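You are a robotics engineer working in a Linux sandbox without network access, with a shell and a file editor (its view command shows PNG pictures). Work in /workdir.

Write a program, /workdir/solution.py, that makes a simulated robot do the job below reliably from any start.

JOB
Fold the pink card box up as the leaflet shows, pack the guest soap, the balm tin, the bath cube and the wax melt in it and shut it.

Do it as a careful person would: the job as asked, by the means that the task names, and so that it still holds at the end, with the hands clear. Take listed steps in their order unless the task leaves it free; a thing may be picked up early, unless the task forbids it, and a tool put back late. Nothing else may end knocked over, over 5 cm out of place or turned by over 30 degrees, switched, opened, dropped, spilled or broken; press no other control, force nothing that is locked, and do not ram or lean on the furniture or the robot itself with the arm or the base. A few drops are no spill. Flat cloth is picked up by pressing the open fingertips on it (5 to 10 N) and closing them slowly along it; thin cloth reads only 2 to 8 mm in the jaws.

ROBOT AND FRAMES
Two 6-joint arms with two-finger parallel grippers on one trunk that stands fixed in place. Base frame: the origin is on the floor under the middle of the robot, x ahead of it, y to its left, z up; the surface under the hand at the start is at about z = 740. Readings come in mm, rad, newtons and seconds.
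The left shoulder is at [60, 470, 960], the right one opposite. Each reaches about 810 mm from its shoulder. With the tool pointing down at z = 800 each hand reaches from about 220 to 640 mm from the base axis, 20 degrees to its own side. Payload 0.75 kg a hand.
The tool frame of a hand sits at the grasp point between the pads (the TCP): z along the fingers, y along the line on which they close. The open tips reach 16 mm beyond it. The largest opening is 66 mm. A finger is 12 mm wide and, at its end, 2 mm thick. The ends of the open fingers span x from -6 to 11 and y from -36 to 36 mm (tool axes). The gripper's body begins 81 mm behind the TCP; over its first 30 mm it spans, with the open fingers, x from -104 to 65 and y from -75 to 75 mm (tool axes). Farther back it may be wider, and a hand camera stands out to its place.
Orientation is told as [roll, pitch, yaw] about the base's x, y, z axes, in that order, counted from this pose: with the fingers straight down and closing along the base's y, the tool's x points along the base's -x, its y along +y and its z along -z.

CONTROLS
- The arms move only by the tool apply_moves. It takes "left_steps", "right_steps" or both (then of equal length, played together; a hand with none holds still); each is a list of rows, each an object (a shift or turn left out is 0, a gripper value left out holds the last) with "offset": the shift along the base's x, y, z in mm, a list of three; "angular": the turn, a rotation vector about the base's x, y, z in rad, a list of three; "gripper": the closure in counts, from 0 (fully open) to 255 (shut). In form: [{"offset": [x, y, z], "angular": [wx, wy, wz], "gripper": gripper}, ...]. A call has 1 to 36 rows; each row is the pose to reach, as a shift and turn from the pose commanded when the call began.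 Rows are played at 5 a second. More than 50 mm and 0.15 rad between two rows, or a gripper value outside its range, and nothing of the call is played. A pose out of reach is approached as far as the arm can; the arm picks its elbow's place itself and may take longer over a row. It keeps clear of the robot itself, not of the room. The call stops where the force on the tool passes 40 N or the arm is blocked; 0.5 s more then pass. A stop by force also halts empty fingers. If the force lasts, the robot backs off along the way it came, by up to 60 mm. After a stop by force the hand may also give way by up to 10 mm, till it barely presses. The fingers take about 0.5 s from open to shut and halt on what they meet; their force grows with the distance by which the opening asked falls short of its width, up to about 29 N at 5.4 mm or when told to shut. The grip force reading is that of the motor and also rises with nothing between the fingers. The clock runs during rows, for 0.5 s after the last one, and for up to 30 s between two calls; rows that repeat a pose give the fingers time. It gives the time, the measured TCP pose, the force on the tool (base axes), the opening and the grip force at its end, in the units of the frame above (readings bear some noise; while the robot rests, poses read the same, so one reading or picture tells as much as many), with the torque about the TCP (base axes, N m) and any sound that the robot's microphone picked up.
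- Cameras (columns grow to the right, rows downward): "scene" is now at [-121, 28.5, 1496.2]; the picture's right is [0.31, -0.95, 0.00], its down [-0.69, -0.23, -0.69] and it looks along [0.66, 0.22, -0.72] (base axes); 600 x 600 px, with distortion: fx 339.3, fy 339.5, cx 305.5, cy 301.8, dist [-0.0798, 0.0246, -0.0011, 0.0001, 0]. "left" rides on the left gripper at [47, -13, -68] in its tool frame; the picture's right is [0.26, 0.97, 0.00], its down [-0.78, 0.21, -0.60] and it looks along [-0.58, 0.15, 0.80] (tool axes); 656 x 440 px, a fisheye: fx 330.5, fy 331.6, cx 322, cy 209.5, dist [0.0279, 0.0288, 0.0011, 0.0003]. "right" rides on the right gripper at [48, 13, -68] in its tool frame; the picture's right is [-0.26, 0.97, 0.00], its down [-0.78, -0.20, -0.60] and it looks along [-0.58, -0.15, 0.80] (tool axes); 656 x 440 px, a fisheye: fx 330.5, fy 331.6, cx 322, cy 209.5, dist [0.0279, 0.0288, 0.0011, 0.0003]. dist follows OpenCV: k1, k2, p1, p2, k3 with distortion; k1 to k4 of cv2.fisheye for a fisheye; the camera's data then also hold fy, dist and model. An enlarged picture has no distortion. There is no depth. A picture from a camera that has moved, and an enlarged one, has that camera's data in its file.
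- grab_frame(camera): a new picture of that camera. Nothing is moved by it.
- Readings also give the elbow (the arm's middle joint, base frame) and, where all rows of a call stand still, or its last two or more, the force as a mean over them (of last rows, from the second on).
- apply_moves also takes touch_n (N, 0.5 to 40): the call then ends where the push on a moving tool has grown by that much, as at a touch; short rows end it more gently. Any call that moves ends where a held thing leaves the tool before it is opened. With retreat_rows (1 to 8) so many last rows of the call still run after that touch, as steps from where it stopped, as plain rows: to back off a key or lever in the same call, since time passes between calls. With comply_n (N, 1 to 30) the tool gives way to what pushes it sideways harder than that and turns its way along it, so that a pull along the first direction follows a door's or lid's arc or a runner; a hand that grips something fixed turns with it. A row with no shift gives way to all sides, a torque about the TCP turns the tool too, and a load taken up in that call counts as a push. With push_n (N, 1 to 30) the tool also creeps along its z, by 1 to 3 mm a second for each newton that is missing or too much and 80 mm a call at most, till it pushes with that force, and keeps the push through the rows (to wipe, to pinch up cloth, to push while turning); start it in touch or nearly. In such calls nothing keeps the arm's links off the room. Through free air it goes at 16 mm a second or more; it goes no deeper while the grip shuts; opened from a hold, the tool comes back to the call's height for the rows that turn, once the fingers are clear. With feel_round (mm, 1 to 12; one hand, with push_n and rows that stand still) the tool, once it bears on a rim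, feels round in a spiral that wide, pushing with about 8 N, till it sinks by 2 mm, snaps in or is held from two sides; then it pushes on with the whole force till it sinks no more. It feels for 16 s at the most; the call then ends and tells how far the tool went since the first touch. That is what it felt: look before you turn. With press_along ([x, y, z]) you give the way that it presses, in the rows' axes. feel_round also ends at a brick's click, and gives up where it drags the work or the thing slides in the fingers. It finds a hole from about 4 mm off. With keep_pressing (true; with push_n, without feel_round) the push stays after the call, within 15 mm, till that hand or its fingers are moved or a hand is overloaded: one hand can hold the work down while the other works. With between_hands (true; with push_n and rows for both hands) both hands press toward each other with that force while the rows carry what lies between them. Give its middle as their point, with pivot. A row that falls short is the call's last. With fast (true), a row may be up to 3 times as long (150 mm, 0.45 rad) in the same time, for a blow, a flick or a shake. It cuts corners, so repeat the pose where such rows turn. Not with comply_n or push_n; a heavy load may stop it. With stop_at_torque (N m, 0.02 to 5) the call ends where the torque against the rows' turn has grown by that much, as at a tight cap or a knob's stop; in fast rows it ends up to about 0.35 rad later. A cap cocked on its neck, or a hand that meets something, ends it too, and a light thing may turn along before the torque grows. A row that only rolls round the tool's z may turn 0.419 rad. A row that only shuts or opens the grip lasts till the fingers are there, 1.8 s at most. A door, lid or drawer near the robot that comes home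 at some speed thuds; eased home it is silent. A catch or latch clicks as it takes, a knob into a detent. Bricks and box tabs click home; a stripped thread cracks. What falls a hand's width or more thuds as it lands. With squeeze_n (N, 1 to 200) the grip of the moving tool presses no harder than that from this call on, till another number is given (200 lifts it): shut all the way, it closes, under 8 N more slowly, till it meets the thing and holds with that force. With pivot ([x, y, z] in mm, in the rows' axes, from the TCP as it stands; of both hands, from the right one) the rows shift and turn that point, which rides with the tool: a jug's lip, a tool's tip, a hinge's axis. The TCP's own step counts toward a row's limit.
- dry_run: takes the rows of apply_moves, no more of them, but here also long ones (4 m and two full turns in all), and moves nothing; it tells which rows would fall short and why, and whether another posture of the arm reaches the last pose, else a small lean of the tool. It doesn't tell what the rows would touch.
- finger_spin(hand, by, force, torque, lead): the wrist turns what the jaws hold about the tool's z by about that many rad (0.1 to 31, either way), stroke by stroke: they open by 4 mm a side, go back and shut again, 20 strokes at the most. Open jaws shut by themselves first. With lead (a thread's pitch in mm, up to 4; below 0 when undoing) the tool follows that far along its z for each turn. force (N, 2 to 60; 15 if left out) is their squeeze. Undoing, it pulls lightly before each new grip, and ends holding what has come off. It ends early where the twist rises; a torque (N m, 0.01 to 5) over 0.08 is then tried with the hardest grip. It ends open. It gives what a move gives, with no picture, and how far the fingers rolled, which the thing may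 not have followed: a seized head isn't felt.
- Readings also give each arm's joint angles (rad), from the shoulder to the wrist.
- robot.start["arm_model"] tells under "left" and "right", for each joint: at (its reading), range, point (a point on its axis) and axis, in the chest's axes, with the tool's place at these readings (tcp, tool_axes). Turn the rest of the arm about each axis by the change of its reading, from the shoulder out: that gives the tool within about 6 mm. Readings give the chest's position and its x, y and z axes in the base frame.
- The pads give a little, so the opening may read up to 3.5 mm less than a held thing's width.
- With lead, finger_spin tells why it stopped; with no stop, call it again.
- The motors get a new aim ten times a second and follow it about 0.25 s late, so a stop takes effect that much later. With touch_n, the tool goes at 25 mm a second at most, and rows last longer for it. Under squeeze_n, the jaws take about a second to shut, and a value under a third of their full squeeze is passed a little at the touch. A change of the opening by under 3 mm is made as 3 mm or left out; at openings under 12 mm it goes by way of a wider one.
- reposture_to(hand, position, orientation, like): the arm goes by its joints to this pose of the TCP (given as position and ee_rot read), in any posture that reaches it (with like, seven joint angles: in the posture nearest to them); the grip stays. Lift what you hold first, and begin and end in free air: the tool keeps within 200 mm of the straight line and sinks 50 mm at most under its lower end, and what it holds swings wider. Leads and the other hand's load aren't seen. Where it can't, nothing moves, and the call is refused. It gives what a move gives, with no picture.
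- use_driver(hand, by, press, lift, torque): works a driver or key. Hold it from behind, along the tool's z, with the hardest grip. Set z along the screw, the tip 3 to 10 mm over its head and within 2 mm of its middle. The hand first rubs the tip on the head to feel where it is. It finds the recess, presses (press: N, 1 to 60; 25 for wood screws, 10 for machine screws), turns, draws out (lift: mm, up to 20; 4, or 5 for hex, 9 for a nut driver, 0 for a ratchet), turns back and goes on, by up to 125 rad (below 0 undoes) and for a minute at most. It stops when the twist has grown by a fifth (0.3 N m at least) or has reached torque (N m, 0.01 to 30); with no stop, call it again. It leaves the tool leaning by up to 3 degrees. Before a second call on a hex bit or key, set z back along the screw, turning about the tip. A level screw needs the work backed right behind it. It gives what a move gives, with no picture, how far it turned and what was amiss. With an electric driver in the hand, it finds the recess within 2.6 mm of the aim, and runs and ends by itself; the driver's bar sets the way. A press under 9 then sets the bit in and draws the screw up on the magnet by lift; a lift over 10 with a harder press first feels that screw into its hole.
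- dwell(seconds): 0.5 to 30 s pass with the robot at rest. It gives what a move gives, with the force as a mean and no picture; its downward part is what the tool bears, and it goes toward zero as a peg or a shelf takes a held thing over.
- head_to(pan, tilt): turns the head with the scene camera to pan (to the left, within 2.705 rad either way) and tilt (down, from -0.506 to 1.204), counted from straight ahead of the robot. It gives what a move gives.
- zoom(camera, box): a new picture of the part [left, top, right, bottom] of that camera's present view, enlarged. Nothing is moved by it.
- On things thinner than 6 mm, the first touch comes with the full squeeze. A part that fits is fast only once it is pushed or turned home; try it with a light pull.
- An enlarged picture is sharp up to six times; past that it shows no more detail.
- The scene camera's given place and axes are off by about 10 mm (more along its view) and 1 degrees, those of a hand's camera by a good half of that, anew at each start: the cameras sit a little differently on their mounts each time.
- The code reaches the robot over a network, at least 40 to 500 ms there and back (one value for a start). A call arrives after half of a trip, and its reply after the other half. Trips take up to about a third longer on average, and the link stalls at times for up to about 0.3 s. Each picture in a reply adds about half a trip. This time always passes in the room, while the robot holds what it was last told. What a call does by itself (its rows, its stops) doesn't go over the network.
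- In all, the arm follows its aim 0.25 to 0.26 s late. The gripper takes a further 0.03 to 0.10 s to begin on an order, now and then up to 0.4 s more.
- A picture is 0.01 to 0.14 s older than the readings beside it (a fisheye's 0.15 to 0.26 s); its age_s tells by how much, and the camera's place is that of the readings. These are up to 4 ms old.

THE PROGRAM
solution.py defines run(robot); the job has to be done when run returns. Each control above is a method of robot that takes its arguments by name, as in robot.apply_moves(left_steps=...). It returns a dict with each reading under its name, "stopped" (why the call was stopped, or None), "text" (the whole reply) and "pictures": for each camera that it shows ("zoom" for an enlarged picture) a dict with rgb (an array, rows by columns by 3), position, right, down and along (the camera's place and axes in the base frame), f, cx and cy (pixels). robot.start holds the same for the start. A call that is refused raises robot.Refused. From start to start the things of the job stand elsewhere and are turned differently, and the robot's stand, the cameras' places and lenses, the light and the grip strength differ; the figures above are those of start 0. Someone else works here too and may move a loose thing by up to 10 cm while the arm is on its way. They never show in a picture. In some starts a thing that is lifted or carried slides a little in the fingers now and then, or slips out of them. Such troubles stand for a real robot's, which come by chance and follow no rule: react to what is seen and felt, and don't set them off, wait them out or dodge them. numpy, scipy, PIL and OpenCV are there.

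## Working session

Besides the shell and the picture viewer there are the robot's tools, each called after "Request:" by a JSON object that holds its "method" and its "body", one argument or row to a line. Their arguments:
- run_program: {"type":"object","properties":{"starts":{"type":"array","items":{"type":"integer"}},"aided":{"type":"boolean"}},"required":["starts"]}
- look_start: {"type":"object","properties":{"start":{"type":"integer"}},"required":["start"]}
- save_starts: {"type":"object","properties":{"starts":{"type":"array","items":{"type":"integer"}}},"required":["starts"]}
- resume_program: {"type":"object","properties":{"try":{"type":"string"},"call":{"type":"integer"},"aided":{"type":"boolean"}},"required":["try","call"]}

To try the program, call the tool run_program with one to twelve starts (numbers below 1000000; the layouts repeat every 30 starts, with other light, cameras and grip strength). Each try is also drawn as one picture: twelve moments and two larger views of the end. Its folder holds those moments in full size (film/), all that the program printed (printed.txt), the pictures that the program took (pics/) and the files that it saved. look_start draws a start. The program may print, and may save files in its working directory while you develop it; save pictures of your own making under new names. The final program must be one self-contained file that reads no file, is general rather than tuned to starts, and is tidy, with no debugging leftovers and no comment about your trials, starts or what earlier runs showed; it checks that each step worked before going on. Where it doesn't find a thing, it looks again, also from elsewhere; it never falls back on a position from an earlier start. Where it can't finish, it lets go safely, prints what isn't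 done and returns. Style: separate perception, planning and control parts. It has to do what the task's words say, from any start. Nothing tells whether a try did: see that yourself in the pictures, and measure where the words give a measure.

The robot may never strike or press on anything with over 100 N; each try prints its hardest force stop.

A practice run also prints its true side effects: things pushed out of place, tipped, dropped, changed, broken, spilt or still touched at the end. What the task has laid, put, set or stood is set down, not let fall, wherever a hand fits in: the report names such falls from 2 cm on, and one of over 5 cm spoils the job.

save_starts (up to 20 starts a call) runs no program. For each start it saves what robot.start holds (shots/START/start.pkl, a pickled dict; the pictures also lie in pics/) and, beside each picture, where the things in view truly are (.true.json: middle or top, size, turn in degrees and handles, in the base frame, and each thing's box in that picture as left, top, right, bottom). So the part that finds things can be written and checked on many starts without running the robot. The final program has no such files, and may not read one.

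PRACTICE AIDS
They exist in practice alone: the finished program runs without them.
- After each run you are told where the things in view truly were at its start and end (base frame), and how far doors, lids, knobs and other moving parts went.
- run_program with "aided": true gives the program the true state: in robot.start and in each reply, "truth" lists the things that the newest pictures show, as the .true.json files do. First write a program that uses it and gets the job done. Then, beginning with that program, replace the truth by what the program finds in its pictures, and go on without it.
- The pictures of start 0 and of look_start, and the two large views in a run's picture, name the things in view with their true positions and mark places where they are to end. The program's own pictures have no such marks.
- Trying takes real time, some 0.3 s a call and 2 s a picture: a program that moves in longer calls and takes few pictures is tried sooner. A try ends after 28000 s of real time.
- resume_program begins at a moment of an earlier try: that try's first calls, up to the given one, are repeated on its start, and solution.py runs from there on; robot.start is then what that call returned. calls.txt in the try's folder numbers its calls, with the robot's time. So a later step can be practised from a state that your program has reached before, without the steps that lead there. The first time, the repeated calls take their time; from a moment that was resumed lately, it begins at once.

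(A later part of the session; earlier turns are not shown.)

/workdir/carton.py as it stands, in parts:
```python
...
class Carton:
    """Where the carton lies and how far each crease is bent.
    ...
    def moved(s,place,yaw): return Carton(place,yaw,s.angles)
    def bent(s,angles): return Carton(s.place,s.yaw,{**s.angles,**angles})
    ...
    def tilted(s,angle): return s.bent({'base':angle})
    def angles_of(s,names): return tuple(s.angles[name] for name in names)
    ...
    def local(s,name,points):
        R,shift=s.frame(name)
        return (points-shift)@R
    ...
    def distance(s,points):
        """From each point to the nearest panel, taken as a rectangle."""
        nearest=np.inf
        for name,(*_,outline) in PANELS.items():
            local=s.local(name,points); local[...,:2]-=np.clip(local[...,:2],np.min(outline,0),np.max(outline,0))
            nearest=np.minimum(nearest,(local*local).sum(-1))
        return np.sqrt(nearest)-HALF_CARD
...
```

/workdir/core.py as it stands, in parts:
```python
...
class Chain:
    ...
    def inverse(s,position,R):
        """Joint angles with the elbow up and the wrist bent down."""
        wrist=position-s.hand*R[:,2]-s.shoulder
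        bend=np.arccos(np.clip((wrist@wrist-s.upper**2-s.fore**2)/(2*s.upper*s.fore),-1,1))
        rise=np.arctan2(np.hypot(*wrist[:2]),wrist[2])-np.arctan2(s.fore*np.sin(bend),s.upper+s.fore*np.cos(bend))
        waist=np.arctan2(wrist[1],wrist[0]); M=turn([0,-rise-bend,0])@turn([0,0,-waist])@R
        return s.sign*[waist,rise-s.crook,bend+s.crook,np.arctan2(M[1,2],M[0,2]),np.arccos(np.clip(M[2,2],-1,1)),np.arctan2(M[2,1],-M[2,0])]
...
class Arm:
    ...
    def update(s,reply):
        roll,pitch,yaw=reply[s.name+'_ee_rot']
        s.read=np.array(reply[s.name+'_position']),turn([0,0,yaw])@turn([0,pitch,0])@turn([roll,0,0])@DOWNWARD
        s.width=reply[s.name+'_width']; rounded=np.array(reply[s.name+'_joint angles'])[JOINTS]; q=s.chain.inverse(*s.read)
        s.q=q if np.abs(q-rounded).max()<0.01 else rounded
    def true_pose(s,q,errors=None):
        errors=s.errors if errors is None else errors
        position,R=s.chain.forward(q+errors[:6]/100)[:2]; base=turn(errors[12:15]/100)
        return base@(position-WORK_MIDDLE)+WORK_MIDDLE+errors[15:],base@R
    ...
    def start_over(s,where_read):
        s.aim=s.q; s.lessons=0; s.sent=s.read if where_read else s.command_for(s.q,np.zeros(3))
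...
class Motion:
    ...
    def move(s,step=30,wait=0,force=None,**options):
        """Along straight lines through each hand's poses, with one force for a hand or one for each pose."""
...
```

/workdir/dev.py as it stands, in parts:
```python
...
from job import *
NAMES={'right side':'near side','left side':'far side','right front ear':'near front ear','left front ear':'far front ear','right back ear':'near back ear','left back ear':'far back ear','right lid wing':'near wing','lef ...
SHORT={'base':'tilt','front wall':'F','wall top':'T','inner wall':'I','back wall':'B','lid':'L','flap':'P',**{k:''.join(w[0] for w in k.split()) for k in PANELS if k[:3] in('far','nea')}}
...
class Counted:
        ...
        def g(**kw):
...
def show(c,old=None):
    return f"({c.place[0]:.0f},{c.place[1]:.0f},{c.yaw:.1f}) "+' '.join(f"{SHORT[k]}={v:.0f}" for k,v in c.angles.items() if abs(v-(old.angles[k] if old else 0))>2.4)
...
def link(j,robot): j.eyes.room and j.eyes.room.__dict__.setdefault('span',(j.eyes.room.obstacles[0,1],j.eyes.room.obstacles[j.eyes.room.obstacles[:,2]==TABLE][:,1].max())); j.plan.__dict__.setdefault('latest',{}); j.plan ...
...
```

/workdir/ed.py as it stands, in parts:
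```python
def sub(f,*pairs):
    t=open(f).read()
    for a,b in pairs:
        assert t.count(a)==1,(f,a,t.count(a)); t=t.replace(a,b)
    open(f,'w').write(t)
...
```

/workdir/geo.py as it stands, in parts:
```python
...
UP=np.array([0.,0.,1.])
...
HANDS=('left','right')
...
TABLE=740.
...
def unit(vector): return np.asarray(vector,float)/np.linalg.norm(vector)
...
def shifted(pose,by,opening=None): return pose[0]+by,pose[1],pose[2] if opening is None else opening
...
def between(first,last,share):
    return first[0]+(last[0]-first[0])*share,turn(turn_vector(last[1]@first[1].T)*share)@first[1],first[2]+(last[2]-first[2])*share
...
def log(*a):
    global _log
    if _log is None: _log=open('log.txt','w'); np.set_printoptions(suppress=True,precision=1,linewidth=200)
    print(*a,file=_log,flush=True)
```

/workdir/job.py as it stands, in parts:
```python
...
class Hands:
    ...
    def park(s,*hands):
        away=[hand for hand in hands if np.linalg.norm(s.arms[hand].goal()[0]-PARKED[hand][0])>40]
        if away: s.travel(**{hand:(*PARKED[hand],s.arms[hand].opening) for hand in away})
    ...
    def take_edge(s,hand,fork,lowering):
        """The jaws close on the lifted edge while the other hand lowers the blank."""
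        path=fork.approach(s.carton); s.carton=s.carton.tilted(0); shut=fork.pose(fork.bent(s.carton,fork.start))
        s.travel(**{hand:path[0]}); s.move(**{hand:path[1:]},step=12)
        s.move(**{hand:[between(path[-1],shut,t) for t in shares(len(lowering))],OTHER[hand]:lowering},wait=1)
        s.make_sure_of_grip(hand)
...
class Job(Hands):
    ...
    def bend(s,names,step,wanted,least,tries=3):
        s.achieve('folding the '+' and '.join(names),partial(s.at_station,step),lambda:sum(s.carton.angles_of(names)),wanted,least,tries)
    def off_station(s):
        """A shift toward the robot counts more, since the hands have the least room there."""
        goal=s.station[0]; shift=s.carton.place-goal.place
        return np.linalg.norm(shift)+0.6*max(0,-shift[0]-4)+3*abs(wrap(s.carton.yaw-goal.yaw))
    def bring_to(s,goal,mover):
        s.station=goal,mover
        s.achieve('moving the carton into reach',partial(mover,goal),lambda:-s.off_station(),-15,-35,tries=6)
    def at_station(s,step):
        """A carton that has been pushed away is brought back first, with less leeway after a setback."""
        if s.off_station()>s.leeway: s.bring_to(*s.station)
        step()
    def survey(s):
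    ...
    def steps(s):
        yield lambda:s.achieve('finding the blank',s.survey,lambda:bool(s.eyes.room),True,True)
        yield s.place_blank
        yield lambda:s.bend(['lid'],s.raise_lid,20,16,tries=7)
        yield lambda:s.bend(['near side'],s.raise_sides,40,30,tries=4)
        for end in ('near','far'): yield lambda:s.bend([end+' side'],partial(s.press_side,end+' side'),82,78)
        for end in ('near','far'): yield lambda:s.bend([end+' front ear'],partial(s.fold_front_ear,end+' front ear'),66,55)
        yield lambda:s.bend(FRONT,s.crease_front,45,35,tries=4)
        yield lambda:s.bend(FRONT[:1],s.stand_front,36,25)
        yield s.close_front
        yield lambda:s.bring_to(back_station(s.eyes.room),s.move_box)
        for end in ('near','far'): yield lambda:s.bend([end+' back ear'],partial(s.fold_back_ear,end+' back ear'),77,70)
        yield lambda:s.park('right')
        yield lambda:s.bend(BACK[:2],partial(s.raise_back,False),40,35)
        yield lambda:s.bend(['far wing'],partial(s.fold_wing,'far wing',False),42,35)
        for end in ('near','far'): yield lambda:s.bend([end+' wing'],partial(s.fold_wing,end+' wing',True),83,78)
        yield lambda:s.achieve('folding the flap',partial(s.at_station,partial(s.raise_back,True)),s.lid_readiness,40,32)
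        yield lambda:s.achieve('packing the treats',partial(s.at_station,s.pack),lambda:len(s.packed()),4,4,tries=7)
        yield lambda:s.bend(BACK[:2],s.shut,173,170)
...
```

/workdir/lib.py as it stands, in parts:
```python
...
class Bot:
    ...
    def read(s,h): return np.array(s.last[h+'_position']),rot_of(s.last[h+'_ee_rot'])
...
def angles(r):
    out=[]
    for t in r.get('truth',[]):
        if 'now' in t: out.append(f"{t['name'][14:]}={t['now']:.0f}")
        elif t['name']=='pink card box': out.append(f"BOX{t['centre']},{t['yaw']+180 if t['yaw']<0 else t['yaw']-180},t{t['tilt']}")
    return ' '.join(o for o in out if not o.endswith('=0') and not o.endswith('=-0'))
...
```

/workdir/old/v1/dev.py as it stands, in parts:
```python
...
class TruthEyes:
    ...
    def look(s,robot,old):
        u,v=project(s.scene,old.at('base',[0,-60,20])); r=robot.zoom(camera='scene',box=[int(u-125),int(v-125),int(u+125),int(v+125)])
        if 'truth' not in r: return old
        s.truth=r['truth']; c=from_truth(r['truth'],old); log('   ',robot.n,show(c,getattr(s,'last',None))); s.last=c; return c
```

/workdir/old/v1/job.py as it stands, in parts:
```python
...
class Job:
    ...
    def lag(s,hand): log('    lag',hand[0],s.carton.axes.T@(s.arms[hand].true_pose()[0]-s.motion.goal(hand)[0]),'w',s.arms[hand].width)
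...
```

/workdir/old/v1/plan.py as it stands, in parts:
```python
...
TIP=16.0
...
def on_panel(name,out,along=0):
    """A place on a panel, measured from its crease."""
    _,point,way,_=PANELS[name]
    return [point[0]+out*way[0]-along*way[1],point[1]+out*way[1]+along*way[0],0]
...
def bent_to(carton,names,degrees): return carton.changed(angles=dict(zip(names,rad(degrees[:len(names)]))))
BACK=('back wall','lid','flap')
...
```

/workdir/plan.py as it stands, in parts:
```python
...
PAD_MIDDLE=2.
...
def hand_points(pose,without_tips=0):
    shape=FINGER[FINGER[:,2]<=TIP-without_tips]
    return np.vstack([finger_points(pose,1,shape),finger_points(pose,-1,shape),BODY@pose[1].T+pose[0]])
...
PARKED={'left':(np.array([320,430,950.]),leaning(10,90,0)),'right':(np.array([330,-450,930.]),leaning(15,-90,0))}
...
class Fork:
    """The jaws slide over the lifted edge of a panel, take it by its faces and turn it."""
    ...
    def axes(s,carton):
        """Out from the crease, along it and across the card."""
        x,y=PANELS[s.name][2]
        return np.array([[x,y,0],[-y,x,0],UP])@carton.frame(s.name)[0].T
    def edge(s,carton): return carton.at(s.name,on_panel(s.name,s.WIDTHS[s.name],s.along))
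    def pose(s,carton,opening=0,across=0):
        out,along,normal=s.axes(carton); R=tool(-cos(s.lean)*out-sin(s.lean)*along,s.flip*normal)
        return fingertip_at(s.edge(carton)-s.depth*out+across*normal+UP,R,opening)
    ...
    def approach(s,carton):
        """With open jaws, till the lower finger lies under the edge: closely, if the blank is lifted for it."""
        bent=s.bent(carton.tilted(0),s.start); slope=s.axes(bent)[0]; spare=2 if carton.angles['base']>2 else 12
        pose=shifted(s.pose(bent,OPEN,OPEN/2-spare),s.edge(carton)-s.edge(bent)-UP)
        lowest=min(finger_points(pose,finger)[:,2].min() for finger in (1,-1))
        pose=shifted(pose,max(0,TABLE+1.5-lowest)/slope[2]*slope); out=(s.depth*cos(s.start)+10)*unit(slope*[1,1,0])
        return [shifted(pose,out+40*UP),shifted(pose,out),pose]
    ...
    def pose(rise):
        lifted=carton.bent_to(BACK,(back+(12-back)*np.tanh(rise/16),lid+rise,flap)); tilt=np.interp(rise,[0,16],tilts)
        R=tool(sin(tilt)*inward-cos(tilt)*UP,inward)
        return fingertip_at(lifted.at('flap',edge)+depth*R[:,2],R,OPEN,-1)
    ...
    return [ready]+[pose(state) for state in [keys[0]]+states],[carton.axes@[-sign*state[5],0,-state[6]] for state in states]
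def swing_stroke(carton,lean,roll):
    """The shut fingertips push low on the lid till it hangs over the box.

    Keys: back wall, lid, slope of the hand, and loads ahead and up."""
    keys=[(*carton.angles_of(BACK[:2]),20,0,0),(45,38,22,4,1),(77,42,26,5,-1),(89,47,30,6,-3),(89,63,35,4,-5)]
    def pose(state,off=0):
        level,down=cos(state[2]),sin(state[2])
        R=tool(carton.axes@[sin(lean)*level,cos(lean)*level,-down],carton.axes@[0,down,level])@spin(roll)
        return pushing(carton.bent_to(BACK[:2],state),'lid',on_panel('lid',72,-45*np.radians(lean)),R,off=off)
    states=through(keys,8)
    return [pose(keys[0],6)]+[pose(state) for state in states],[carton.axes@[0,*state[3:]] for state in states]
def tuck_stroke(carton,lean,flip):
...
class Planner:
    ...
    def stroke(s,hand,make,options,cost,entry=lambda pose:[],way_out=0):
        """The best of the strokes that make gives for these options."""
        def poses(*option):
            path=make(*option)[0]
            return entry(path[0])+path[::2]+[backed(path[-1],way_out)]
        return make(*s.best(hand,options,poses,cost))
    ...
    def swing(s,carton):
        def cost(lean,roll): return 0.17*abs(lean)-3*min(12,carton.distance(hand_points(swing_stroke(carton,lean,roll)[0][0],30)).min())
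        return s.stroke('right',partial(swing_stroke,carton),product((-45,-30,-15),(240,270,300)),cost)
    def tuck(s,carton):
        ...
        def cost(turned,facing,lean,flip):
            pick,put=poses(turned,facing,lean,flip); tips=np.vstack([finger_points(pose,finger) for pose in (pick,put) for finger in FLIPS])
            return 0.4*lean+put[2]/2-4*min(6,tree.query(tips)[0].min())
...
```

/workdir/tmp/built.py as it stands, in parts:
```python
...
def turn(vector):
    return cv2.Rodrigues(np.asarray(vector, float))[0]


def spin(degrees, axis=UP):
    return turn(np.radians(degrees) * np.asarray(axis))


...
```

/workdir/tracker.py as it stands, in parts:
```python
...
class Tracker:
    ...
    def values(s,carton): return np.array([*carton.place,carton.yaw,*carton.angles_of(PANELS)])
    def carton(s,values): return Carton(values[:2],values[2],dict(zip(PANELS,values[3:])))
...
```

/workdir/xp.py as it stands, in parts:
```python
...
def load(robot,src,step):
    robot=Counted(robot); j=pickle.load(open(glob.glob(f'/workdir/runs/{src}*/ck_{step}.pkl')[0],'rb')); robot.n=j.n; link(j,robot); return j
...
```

View /workdir/tmp/a.png

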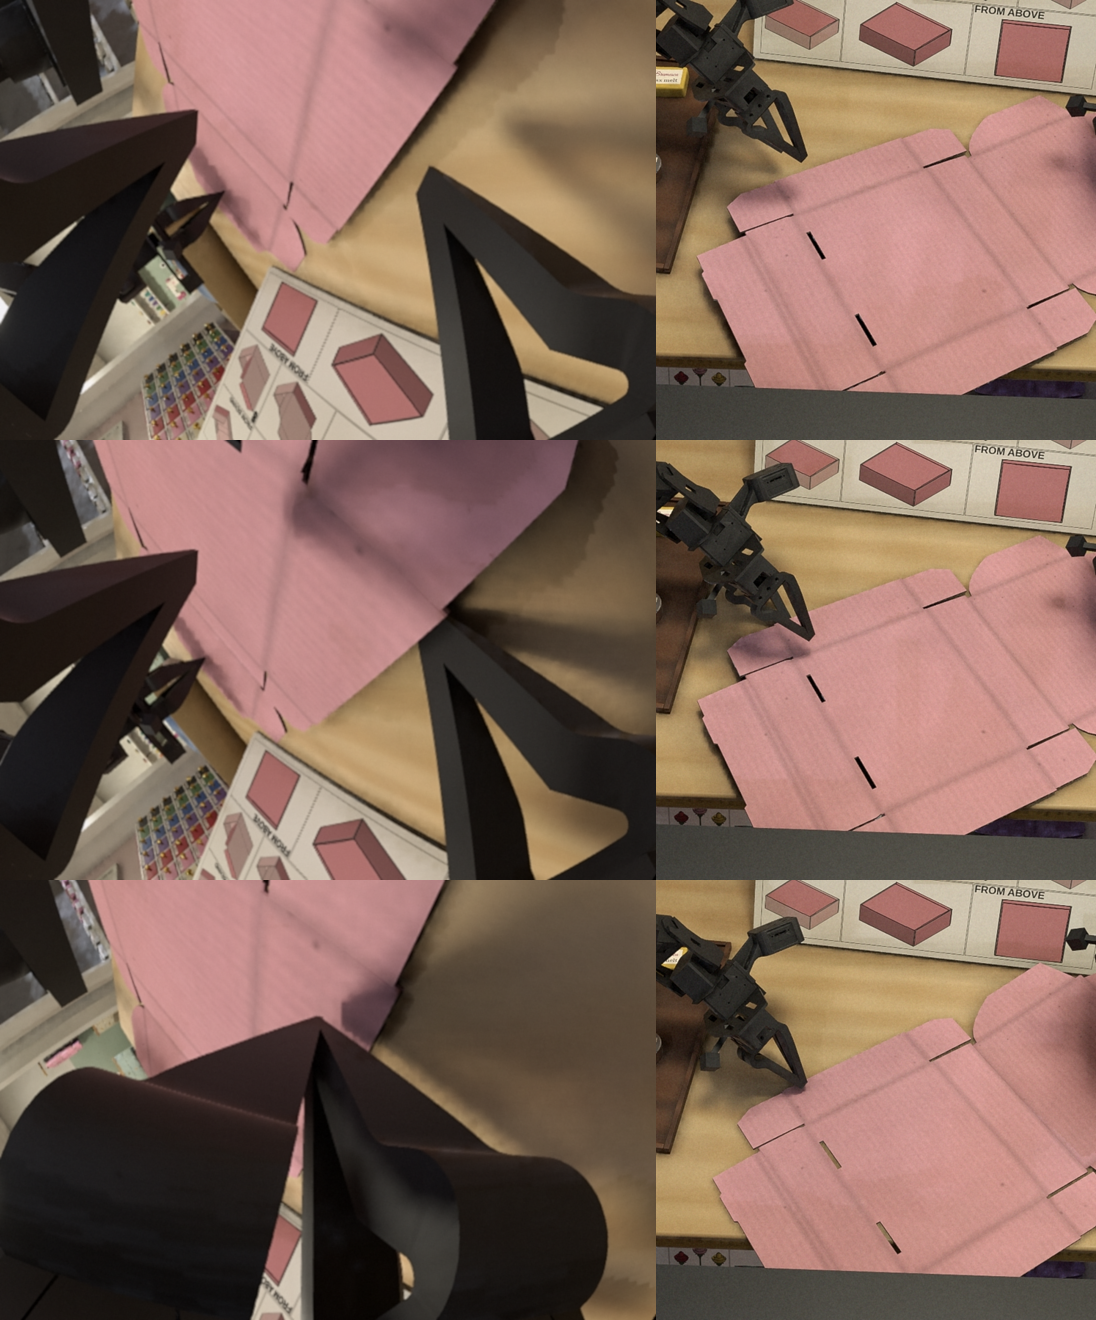

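```bash
cd /workdir; cat > /tmp/t217.py <<'E'
import sys,pickle; sys.path.insert(0,'/workdir')
import dev,geo,os
from dev import *
j=pickle.load(open('/workdir/runs/117_start217/ck_3.pkl','rb')); os.chdir('/workdir/tmp'); a=j.arms['left']; g=j.eyes.gauge; print(show(g[0]),show(g[1]),a.errors.round(1))
ta,tb=g
def gauged(p,yaw): return Carton(tb.place+spin(tb.yaw-ta.yaw)[:2,:2]@(np.array(p)-ta.place),yaw+tb.yaw-ta.yaw)
c=gauged((355,-56),29); print(show(c))
for p,r,w in (([434.7,66.5,797.9],[-0.61,-0.333,-0.928],66),([414.9,59.5,758.4],[-0.617,-0.346,-0.925],66),([404.4,56.1,748.9],[-0.625,-0.344,-0.937],0)):
    R=turn([0,0,r[2]])@turn([0,r[1],0])@turn([r[0],0,0])@DOWNWARD; q=a.chain.inverse(np.array(p),R); pose=(*a.true_pose(q),w)
    print([c.local('base',pose[0]+pose[1]@[PAD_MIDDLE,f*w/2,TIP]).round(1) for f in(1,-1)], c.axes.T@pose[1][:,2])
for tilt in (4,5,6,7,9,11):
  for start in (45,52):
    f=Fork('far side',60,start,28,-1); P=f.approach(c.tilted(tilt))+[f.pose(f.bent(c,start))]
    print(tilt,start,'edge',c.local('base',f.edge(c.tilted(tilt))).round(1),[min((c.local('base',pose[0]+pose[1]@[PAD_MIDDLE,s*pose[2]/2,TIP]).round(1) for s in(1,-1)),key=lambda p:p[2]) for pose in P], c.axes.T@P[-1][1][:,2])
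E
python3 /tmp/t217.py
```

```text
(408,-66,0.4)  (411,-71,0.2)  [-4.3 -0.7  0.  13.5 -1.9  1.6  0.1 -0.2 -0.1 -3.6  4.4  3.  -0.4  0.1
 -0.   1.   1.6  1.4]
(358,-61,28.8) 
[array([164.2,  57. ,  43.9]), array([112.2,  56.7,  84.6])] [-0.54360741 -0.46672154 -0.69761163]
[array([145.9,  59.3,   3.1]), array([93.9, 58.3, 43.6])] [-0.53452083 -0.47770865 -0.69719576]
[array([109.2,  60.4,  13.5]), array([109.2,  60.4,  13.5])] [-0.54405993 -0.46991861 -0.69510812]
4 45 edge [147.7  59.5  13.4] [array([172.9,  59.5,  43.2]), array([172.9,  59.5,   3.2]), array([140.3,  59.5,   3.2]), array([110.1,  60. ,  14.6])] [-0.62433823 -0.46947156 -0.62433823]
4 52 edge [147.7  59.5  13.4] [array([171.9,  59.5,  43.2]), array([171.9,  59.5,   3.2]), array([142.2,  59.5,   3.2]), array([108.3,  60. ,  16.1])] [-0.54359682 -0.46947156 -0.6957722 ]
5 45 edge [147.7  59.3  16.8] [array([169.5,  59.3,  43.2]), array([169.5,  59.3,   3.2]), array([136.9,  59.3,   3.2]), array([110.1,  60. ,  14.6])] [-0.62433823 -0.46947156 -0.62433823]
5 52 edge [147.7  59.3  16.8] [array([169.3,  59.3,  43.2]), array([169.3,  59.3,   3.2]), array([139.6,  59.3,   3.2]), array([108.3,  60. ,  16.1])] [-0.54359682 -0.46947156 -0.6957722 ]
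6 45 edge [147.7  58.9  20.1] [array([166.2,  58.9,  43.2]), array([166.2,  58.9,   3.2]), array([133.6,  58.9,   3.2]), array([110.1,  60. ,  14.6])] [-0.62433823 -0.46947156 -0.62433823]
6 52 edge [147.7  58.9  20.1] [array([166.7,  58.9,  43.2]), array([166.7,  58.9,   3.2]), array([137. ,  58.9,   3.2]), array([108.3,  60. ,  16.1])] [-0.54359682 -0.46947156 -0.6957722 ]
7 45 edge [147.7  58.6  23.5] [array([162.9,  58.6,  43.2]), array([162.9,  58.6,   3.2]), array([130.2,  58.6,   3.2]), array([110.1,  60. ,  14.6])] [-0.62433823 -0.46947156 -0.62433823]
7 52 edge [147.7  58.6  23.5] [array([164.1,  58.6,  43.2]), array([164.1,  58.6,   3.2]), array([134.4,  58.6,   3.2]), array([108.3,  60. ,  16.1])] [-0.54359682 -0.46947156 -0.6957722 ]
9 45 edge [147.7  57.6  30.1] [array([159.1,  57.6,  46.1]), array([159.1,  57.6,   6.1]), array([126.5,  57.6,   6.1]), array([110.1,  60. ,  14.6])] [-0.62433823 -0.46947156 -0.62433823]
9 52 edge [147.7  57.6  30.1] [array([159.3,  57.6,  43.7]), array([159.3,  57.6,   3.7]), array([129.6,  57.6,   3.7]), array([108.3,  60. ,  16.1])] [-0.54359682 -0.46947156 -0.6957722 ]
11 45 edge [147.7  56.5  36.7] [array([159.1,  56.5,  52.7]), array([159.1,  56.5,  12.7]), array([126.5,  56.5,  12.7]), array([110.1,  60. ,  14.6])] [-0.62433823 -0.46947156 -0.62433823]
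11 52 edge [147.7  56.5  36.7] [array([159.3,  56.5,  50.3]), array([159.3,  56.5,  10.3]), array([129.6,  56.5,  10.3]), array([108.3,  60. ,  16.1])] [-0.54359682 -0.46947156 -0.6957722 ]
```

```bash
cd /workdir; cat ed.py; python3 - <<'E'
from ed import *
sub('plan.py','''def swing_stroke(carton,lean,roll):
    """The shut fingertips push low on the lid till it hangs over the box.

    Keys: back wall, lid, slope of the hand, and loads ahead and up."""
    keys=[(*carton.angles_of(BACK[:2]),20,0,0),(45,38,22,4,1),(77,42,26,5,-1),(89,47,30,6,-3),(89,63,35,4,-5)]''','''def swing_stroke(carton,out,lean,roll):
    """The shut fingertips push low on the lid till it hangs over the box; a lid that lies low is met farther out.

    Keys: back wall, lid, slope of the hand, the place on the lid, and loads ahead and up."""
    keys=[(*carton.angles_of(BACK[:2]),20,out,0,0),(45,38,22,72,4,1),(77,42,26,72,5,-1),(89,47,30,72,6,-3),(89,63,35,72,4,-5)]''')
sub('plan.py',"on_panel('lid',72,-45*np.radians(lean)),R,off=off)","on_panel('lid',state[3],-45*np.radians(lean)),R,off=off)")
sub('plan.py',"""    return [pose(keys[0],6)]+[pose(state) for state in states],[carton.axes@[0,*state[3:]] for state in states]""","""    return [pose(keys[0],6)]+[pose(state) for state in states],[carton.axes@[0,*state[4:]] for state in states]""")
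sub('plan.py',"""        def cost(lean,roll): return 0.17*abs(lean)-3*min(12,carton.distance(hand_points(swing_stroke(carton,lean,roll)[0][0],30)).min())
        return s.stroke('right',partial(swing_stroke,carton),product((-45,-30,-15),(240,270,300)),cost)""","""        def cost(out,lean,roll): return 0.8*(out-72)+0.17*abs(lean)-3*min(8,carton.distance(hand_points(swing_stroke(carton,out,lean,roll)[0][0],30)).min())
        return s.stroke('right',partial(swing_stroke,carton),product((72,92,112,132),(-45,-30,-15),(240,270,300)),cost)""")
sub('job.py',"if s.off_station()>s.leeway: s.bring_to(*s.station)\n","if s.off_station()>s.leeway: s.bring_to(*s.station); s.park(*HANDS)\n")
sub('job.py','''        """The jaws close on the lifted edge while the other hand lowers the blank."""''','''        """The jaws close on the lifted edge while the other hand lowers the blank.

        A finger that drags on the table falls short of the edge, so it is raised a little and pushed on."""''')
sub('job.py',"""s.move(**{hand:path[1:]},step=12)
        s.move(**{hand:[between(path[-1]""","""s.move(**{hand:path[1:]},step=12); log('    fork lag %.1f'%s.arms[hand].lag())
        if s.arms[hand].lag()>5:
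            inward=unit(path[-1][0]-path[-2][0]); path.append(shifted(path[-1],3*UP)); s.move(**{hand:path[-1:]},force={hand:4*inward}); log('    fork lag %.1f'%s.arms[hand].lag())
        s.move(**{hand:[between(path[-1]""")
sub('job.py',"s.raise_sides,40,30,tries=4)","s.raise_sides,40,30,tries=6)")
E
cat > /tmp/t224.py <<'E'
import sys,pickle; sys.path.insert(0,'/workdir')
import dev,geo,os
from dev import *
j=pickle.load(open('/workdir/runs/117_start224/ck_21.pkl','rb')); os.chdir('/workdir/tmp')
for B,L in ((30,24),(28,20),(26,17),(25,14),(23,12),(20,10),(18,8),(15,8)):
    c=j.carton.moved((408,-7),-24).bent_to(BACK,(B,L,46)); t=time.time()
    try: path,_=j.plan.swing(c); print(B,L,j.plan.latest['right'],'%.1f s'%(time.time()-t),'table %.0f'%(hand_points(path[0])[:,2].min()-TABLE),'card %.1f'%c.distance(hand_points(path[0],30)).min(),len(path))
    except Setback as e: print(B,L,e)
E
python3 /tmp/t224.py; grep -n "def through" -A5 geo.py; for f in runs/115*/log.txt; do sed -n '/== 21 /,$p' $f | grep -E "plan right"; grep -B3 "== 21" $f | grep -o "B=[0-9]* \|L=[0-9]* " | tr -d '\n'; done
```

```text
def sub(f,*pairs):
    t=open(f).read()
    for a,b in pairs:
        assert t.count(a)==1,(f,a,t.count(a)); t=t.replace(a,b)
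    open(f,'w').write(t)
def cut(f,a,b,new):
    t=open(f).read(); i=t.index(a); j=t.index(b,i+1) if b else len(t); open(f,'w').write(t[:i]+new+t[j:])
30 24 (-15, 270) 0.1 s table 43 card 11.4 13
28 20 (-15, 270) 0.1 s table 35 card 8.1 14
26 17 (-15, 300) 0.1 s table 28 card 5.5 14
25 14 (-15, 300) 0.1 s table 19 card 5.1 15
23 12 (-15, 300) 0.2 s table 8 card 4.7 15
20 10 the right hand has no room
18 8 the right hand has no room
15 8 the right hand has no room
46:def through(keys,step):
47-    """States on the way from the first key through the others, at most a step apart."""
48-    keys=np.array(keys,float)
49-    return [a+(b-a)*t for a,b in zip(keys,keys[1:]) for t in shares(int(np.abs(b-a).max()/step)+1)]
50-def sweep(first,last,step=12): return np.linspace(first,last,int(abs(last-first)/step)+2)
51-def rectangle(length,width): return np.array([(1,1),(-1,1),(-1,-1),(1,-1)])*(length/2,width/2)
  plan right (-15, 300) margin 29
  plan right (-15, 300) margin 30
  plan right (-15, 300) margin 30
  plan right (-15, 300) margin 30
  plan right (-15, 300) margin 30
  plan right (-15, 300) margin 25
  plan right (-15, 300) margin 30
  plan right (-15, 300) margin 30
  plan right (-15, 300) margin 30
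  plan right (-15, 300) margin 30
  plan right (-15, 300) margin 30
  plan right (-15, 300) margin 30Traceback (most recent call last):
  File "<stdin>", line 2, in <module>
  File "/workdir/ed.py", line 3, in sub
    for a,b in pairs:
        ^^^
ValueError: too many values to unpack (expected 2)
```

```bash
cd /workdir; python3 - <<'E'
from ed import *
sub('plan.py',('''def swing_stroke(carton,lean,roll):
    """The shut fingertips push low on the lid till it hangs over the box.

    Keys: back wall, lid, slope of the hand, and loads ahead and up."""
    keys=[(*carton.angles_of(BACK[:2]),20,0,0),(45,38,22,4,1),(77,42,26,5,-1),(89,47,30,6,-3),(89,63,35,4,-5)]''','''def swing_stroke(carton,out,lean,roll):
    """The shut fingertips push low on the lid till it hangs over the box; a lid that lies low is met farther out.

    Keys: back wall, lid, slope of the hand, the place on the lid, and loads ahead and up."""
    keys=[(*carton.angles_of(BACK[:2]),20,out,0,0),(45,38,22,72,4,1),(77,42,26,72,5,-1),(89,47,30,72,6,-3),(89,63,35,72,4,-5)]'''),
("on_panel('lid',72,-45*np.radians(lean)),R,off=off)","on_panel('lid',state[3],-45*np.radians(lean)),R,off=off)"),
("""    return [pose(keys[0],6)]+[pose(state) for state in states],[carton.axes@[0,*state[3:]] for state in states]""","""    return [pose(keys[0],6)]+[pose(state) for state in states],[carton.axes@[0,*state[4:]] for state in states]"""),
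("""        def cost(lean,roll): return 0.17*abs(lean)-3*min(12,carton.distance(hand_points(swing_stroke(carton,lean,roll)[0][0],30)).min())
        return s.stroke('right',partial(swing_stroke,carton),product((-45,-30,-15),(240,270,300)),cost)""","""        def cost(out,lean,roll): return 0.8*(out-72)+0.17*abs(lean)-3*min(8,carton.distance(hand_points(swing_stroke(carton,out,lean,roll)[0][0],30)).min())
        return s.stroke('right',partial(swing_stroke,carton),product((72,92,112,132),(-45,-30,-15),(240,270,300)),cost)"""))
sub('job.py',("if s.off_station()>s.leeway: s.bring_to(*s.station)\n","if s.off_station()>s.leeway: s.bring_to(*s.station); s.park(*HANDS)\n"),
('''        """The jaws close on the lifted edge while the other hand lowers the blank."""''','''        """The jaws close on the lifted edge while the other hand lowers the blank.

        A finger that drags on the table falls short of the edge, so it is raised a little and pushed on."""'''),
("""s.move(**{hand:path[1:]},step=12)
        s.move(**{hand:[between(path[-1]""","""s.move(**{hand:path[1:]},step=12); log('    fork lag %.1f'%s.arms[hand].lag())
        if s.arms[hand].lag()>5:
            inward=unit(path[-1][0]-path[-2][0]); path.append(shifted(path[-1],3*UP)); s.move(**{hand:path[-1:]},force={hand:4*inward}); log('    fork lag %.1f'%s.arms[hand].lag())
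        s.move(**{hand:[between(path[-1]"""),
("s.raise_sides,40,30,tries=4)","s.raise_sides,40,30,tries=6)"))
E
python3 /tmp/t224.py; cat fall.sh
```

```text
30 24 (72, -15, 270) 0.4 s table 43 card 11.4 13
28 20 (72, -15, 270) 0.5 s table 35 card 8.1 14
26 17 (72, -15, 300) 0.4 s table 28 card 5.5 14
25 14 (72, -15, 300) 0.4 s table 19 card 5.1 15
23 12 (92, -15, 300) 0.4 s table 21 card 5.7 15
20 10 (112, -15, 300) 0.5 s table 21 card 5.6 17
18 8 (132, -15, 300) 0.6 s table 24 card 9.3 19
15 8 (132, -15, 300) 0.6 s table 14 card 8.0 19
export OMP_NUM_THREADS=1 OPENBLAS_NUM_THREADS=1; cd /workdir
python3 fake.py $(seq 0 2 28) > tmp/fa.txt 2>&1 &
python3 fake.py $(seq 1 2 29) > tmp/fb.txt 2>&1; wait; cat tmp/fa.txt tmp/fb.txt | sort -n | cut -c1-200 | sed 's/ cpu [0-9]*//'
```

```bash
cd /workdir; cat > solution.py <<'E'
import sys; sys.path.insert(0,'/workdir'); import dev,pickle,job
from dev import *
def run(robot):
    robot=Counted(robot); j=pickle.load(open('/workdir/runs/117_start224/ck_21.pkl','rb')); link(j,robot); job.spy=dev.spy
    for a in j.arms.values(): a.update(robot.start); a.start_over(where_read=False); a.opening=min(66,a.width)
    j.motion.go(**{h:(*PARKED[h],20) for h in HANDS})
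    j.carton=j.carton.moved((411,-10),-24).bent_to(BACK,(22,12,46)); j.look(dict(zip(BACK,(22,12,46))))
    j.carton=j.carton.bent({'back wall':min(21,j.carton.angles['back wall']),'lid':min(11,j.carton.angles['lid'])})
    j.bend(BACK[:2],j.shut,173,170)
E
(bash fall.sh > tmp/fall.txt 2>&1 &)
```

```text
(no output)
```

Request:
{"method": "resume_program", "body": {
  "try": "116_start224",
  "call": 293,
  "aided": true
}}

```text
start 224: the program ran to its end; ended at 806 s after 19 calls; force stops 0; side effects: none; picture: runs/121_start224/film.png
truly, at the start (base frame, mm): pink card box middle [395.0, -88.0, 741.0], turned -161.0 degrees; guest soap middle [331.0, 253.0, 757.0], turned -91.0 degrees; pink card box inside top [396.0, -89.0, 743.0], turned -161.0 degrees; balm tin middle [397.0, 226.0, 755.0], turned -95.0 degrees; bath cube middle [465.0, 250.0, 758.0], turned -102.0 degrees; wax melt middle [531.0, 225.0, 755.0], turned -89.0 degrees; treat tray middle [429.0, 229.0, 745.0], turned -95.0 degrees; pink card box inner wall middle [342.0, 68.0, 741.0], turned to -0.0 degrees (shut 90.0, open 0.0); pink card box right front ear middle [245.0, -26.0, 741.0], turned to -0.0 degrees (shut 90.0, open 0.0); pink card box front wall middle [360.0, 14.0, 741.0], turned to -0.0 degrees (shut 90.0, open 0.0); pink card box wall top middle [351.0, 41.0, 741.0], turned to -0.0 degrees (shut 90.0, open 0.0); pink card box left front ear middle [476.0, 54.0, 741.0], turned to -0.0 degrees (shut 90.0, open 0.0); pink card box right side middle [280.0, -127.0, 741.0], turned to 0.0 degrees (shut 90.0, open 0.0); purple t-shirt middle [625.0, 444.0, 780.0], its own corners (two of the hem, then the upper outer ends) [[621.0, 364.0, 746.0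], [602.0, 439.0, 745.0], [723.0, 460.0, 745.0], [552.0, 383.0, 747.0]], the middle of its top edge [677.0, 534.0, 745.0], 17% lying open; returns basket middle [635.0, 435.0, 782.0], turned 0.0 degrees; pink card box right back ear middle [315.0, -228.0, 741.0], turned to 0.0 degrees (shut 90.0, open 0.0)
truly, at the end (base frame, mm): pink card box middle [409.0, -5.0, 741.0], turned 155.0 degrees; guest soap middle [357.0, -22.0, 754.0], turned -114.0 degrees; pink card box inside top [409.0, -7.0, 743.0], turned 155.0 degrees; balm tin middle [429.0, -54.0, 752.0], turned -120.0 degrees; bath cube middle [456.0, 3.0, 755.0], turned -112.0 degrees; wax melt middle [384.0, 39.0, 752.0], turned -115.0 degrees; treat tray middle [429.0, 229.0, 745.0], turned -95.0 degrees; purple t-shirt middle [625.0, 444.0, 780.0], its own corners (two of the hem, then the upper outer ends) [[621.0, 364.0, 746.0], [602.0, 439.0, 745.0], [723.0, 460.0, 745.0], [552.0, 383.0, 747.0]], the middle of its top edge [677.0, 534.0, 745.0], 17% lying open; returns basket middle [635.0, 435.0, 782.0], turned 0.0 degrees; blue jeans middle [631.0, -615.0, 780.0], its own corners (two of the hem, then the upper outer ends) [[500.0, -638.0, 785.0], [606.0, -714.0, 769.0], [710.0, -714.0, 746.0], [657.0, -616.0, 750.0]], the middle of its top edge [715.0, -629.0, 745.0], 22% lying open; orders basket middle [635.0, -615.0, 782.0], turned 0.0 degrees; pink card box right front ear middle [380.0, 94.0, 767.0], turned to 89.6 degrees (shut 90.0, open 0.0); pink card box left back ear middle [439.0, -105.0, 767.0], turned to 89.5 degrees (shut 90.0, open 0.0); pink card box back wall middle [375.0, -80.0, 767.0], turned to 87.5 degrees (shut 90.0, open 0.0); pink card box wall top middle [442.0, 66.0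, 793.0], turned to 81.6 degrees (shut 90.0, open 0.0); pink card box front wall middle [443.0, 69.0, 767.0], turned to 89.5 degrees (shut 90.0, open 0.0)
truly, parts that move: pink card box inner wall turns from 90 (shut) to 0 (open) degrees: -0 at the start, -0 to 111.8 on the way, 97.7 at the end; pink card box right front ear turns from 90 (shut) to 0 (open) degrees: -0 at the start, -78.9 to 150.6 on the way, 89.6 at the end; pink card box front wall turns from 90 (shut) to 0 (open) degrees: -0 at the start, -0 to 92 on the way, 89.5 at the end; pink card box wall top turns from 90 (shut) to 0 (open) degrees: -0 at the start, -0.1 to 96.7 on the way, 81.6 at the end; pink card box left front ear turns from 90 (shut) to 0 (open) degrees: -0 at the start, -76.2 to 149.3 on the way, 89.6 at the end; pink card box right side turns from 90 (shut) to 0 (open) degrees: 0 at the start, 0 to 161.4 on the way, 88.7 at the end; pink card box right back ear turns from 90 (shut) to 0 (open) degrees: 0 at the start, -78.8 to 162.4 on the way, 89.6 at the end; pink card box right lid wing turns from 90 (shut) to 0 (open) degrees: 0 at the start, 0 to 171.1 on the way, 89.7 at the end
```

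```bash
cd /workdir; cat runs/121*/log.txt | cut -c1-220; cat tmp/fall.txt
```

```text
    2 (409,-4,-24.0) B=17 P=46  
  plan left (0, -1) margin 30
  plan right (112, -15, 300) margin 26
    7 (409,-4,-24.0) B=89 L=66  
      spy (410,-2,-24.5) L=68 P=99 fbe=89 nbe=89 [array([ 3.,  3., -0.]), array([3., 2., 1.])] [-5.   9.7  2.2] [-3.  -5.2  0.3] lid flap=99 back wall=86 lid=68
    lag 4.6
      spy (410,-2,-24.3) L=93 P=87 fbe=90 nbe=90 [array([-0.,  3.,  0.]), array([2., 2., 1.])] [-2.8  5.  10.9] [-1.3 -1.2  0.5] back wall=88 lid flap=87 lid=93
    19 (411,-3,-24.2) L=93 P=88   L~
0 T 621.0 
1 T 621.8 20l:5
2 T 595.2 20l:4
3 T 610.0 
4 T 614.0 
5 T 608.0 
6 T 622.0 
7 T 609.8 
8 T 3.6 1:UNFINISHED finding a free place on the table that both hands reach
9 T 620.6 
10 T 619.0 
11 T 589.2 
12 T 593.8 20l:6
13 T 608.4 
14 T 598.2 
15 T 614.0 20l:5
16 T 619.4 
17 T 609.6 
18 T 595.8 
19 T 622.2 
20 T 602.0 
21 T 620.8 
22 T 620.6 
23 T 619.4 
24 T 619.2 
25 T 625.6 
26 T 622.6 
27 T 617.4 
28 T 606.6 
29 T 607.0 
```

```bash
cd /workdir; python3 build.py solution.py && python3 -c "import ast;ast.parse(open('solution.py').read())" && wc -l solution.py && grep -n "log(\|spy\|/workdir\|open(" solution.py | head; cp solution.py old/final_122.py; for f in geo carton core plan vision tracker job; do cp $f.py old/${f}_122.py; done; diff old/final_115.py solution.py
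```

```text
2655 lines; []
2660 solution.py
355:        return green, np.dstack([np.log(red / green), np.log(blue / green)])
1346,1347c1346,1347
< def swing_stroke(carton, lean, roll):
<     """The shut fingertips push low on the lid till it hangs over the box.
---
> def swing_stroke(carton, out, lean, roll):
>     """The shut fingertips push low on the lid till it hangs over the box; a lid that lies low is met farther out.
1349c1349
<     Keys: back wall, lid, slope of the hand, and loads ahead and up.
---
>     Keys: back wall, lid, slope of the hand, the place on the lid, and loads ahead and up.
1352,1353c1352,1353
<         (*carton.angles_of(BACK[:2]), 20, 0, 0), (45, 38, 22, 4, 1), (77, 42, 26, 5, -1), (89, 47, 30, 6, -3),
<         (89, 63, 35, 4, -5)
---
>         (*carton.angles_of(BACK[:2]), 20, out, 0, 0), (45, 38, 22, 72, 4, 1), (77, 42, 26, 72, 5, -1),
>         (89, 47, 30, 72, 6, -3), (89, 63, 35, 72, 4, -5)
1363c1363
<             carton.bent_to(BACK[:2], state), 'lid', on_panel('lid', 72, -45 * np.radians(lean)), R, off=off
---
>             carton.bent_to(BACK[:2], state), 'lid', on_panel('lid', state[3], -45 * np.radians(lean)), R, off=off
1368c1368
<         [pose(keys[0], 6)] + [pose(state) for state in states], [carton.axes @ [0, *state[3:]] for state in states]
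---
>         [pose(keys[0], 6)] + [pose(state) for state in states], [carton.axes @ [0, *state[4:]] for state in states]
1671,1673c1671,1673
<         def cost(lean, roll):
<             return 0.17 * abs(lean) - 3 * min(
<                 12, carton.distance(hand_points(swing_stroke(carton, lean, roll)[0][0], 30)).min()
---
>         def cost(out, lean, roll):
>             return 0.8 * (out - 72) + 0.17 * abs(lean) - 3 * min(
>                 8, carton.distance(hand_points(swing_stroke(carton, out, lean, roll)[0][0], 30)).min()
1676c1676,1679
<         return self.stroke('right', partial(swing_stroke, carton), product((-45, -30, -15), (240, 270, 300)), cost)
---
>         return self.stroke(
>             'right', partial(swing_stroke, carton), product((72, 92, 112, 132), (-45, -30, -15), (240, 270, 300)),
>             cost
>         )
2137c2140,2143
<         """The jaws close on the lifted edge while the other hand lowers the blank."""
---
>         """The jaws close on the lifted edge while the other hand lowers the blank.
> 
>         A finger that drags on the table falls short of the edge, so it is raised a little and pushed on.
>         """
2142a2149,2152
>         if self.arms[hand].lag() > 5:
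>             inward = unit(path[-1][0] - path[-2][0])
>             path.append(shifted(path[-1], 3 * UP))
>             self.move(**{hand: path[-1:]}, force={hand: 4 * inward})
2216a2227
>             self.park(*HANDS)
2610c2621
<         yield (lambda: self.bend(['near side'], self.raise_sides, 40, 30, tries=4))
---
>         yield (lambda: self.bend(['near side'], self.raise_sides, 40, 30, tries=6))
```

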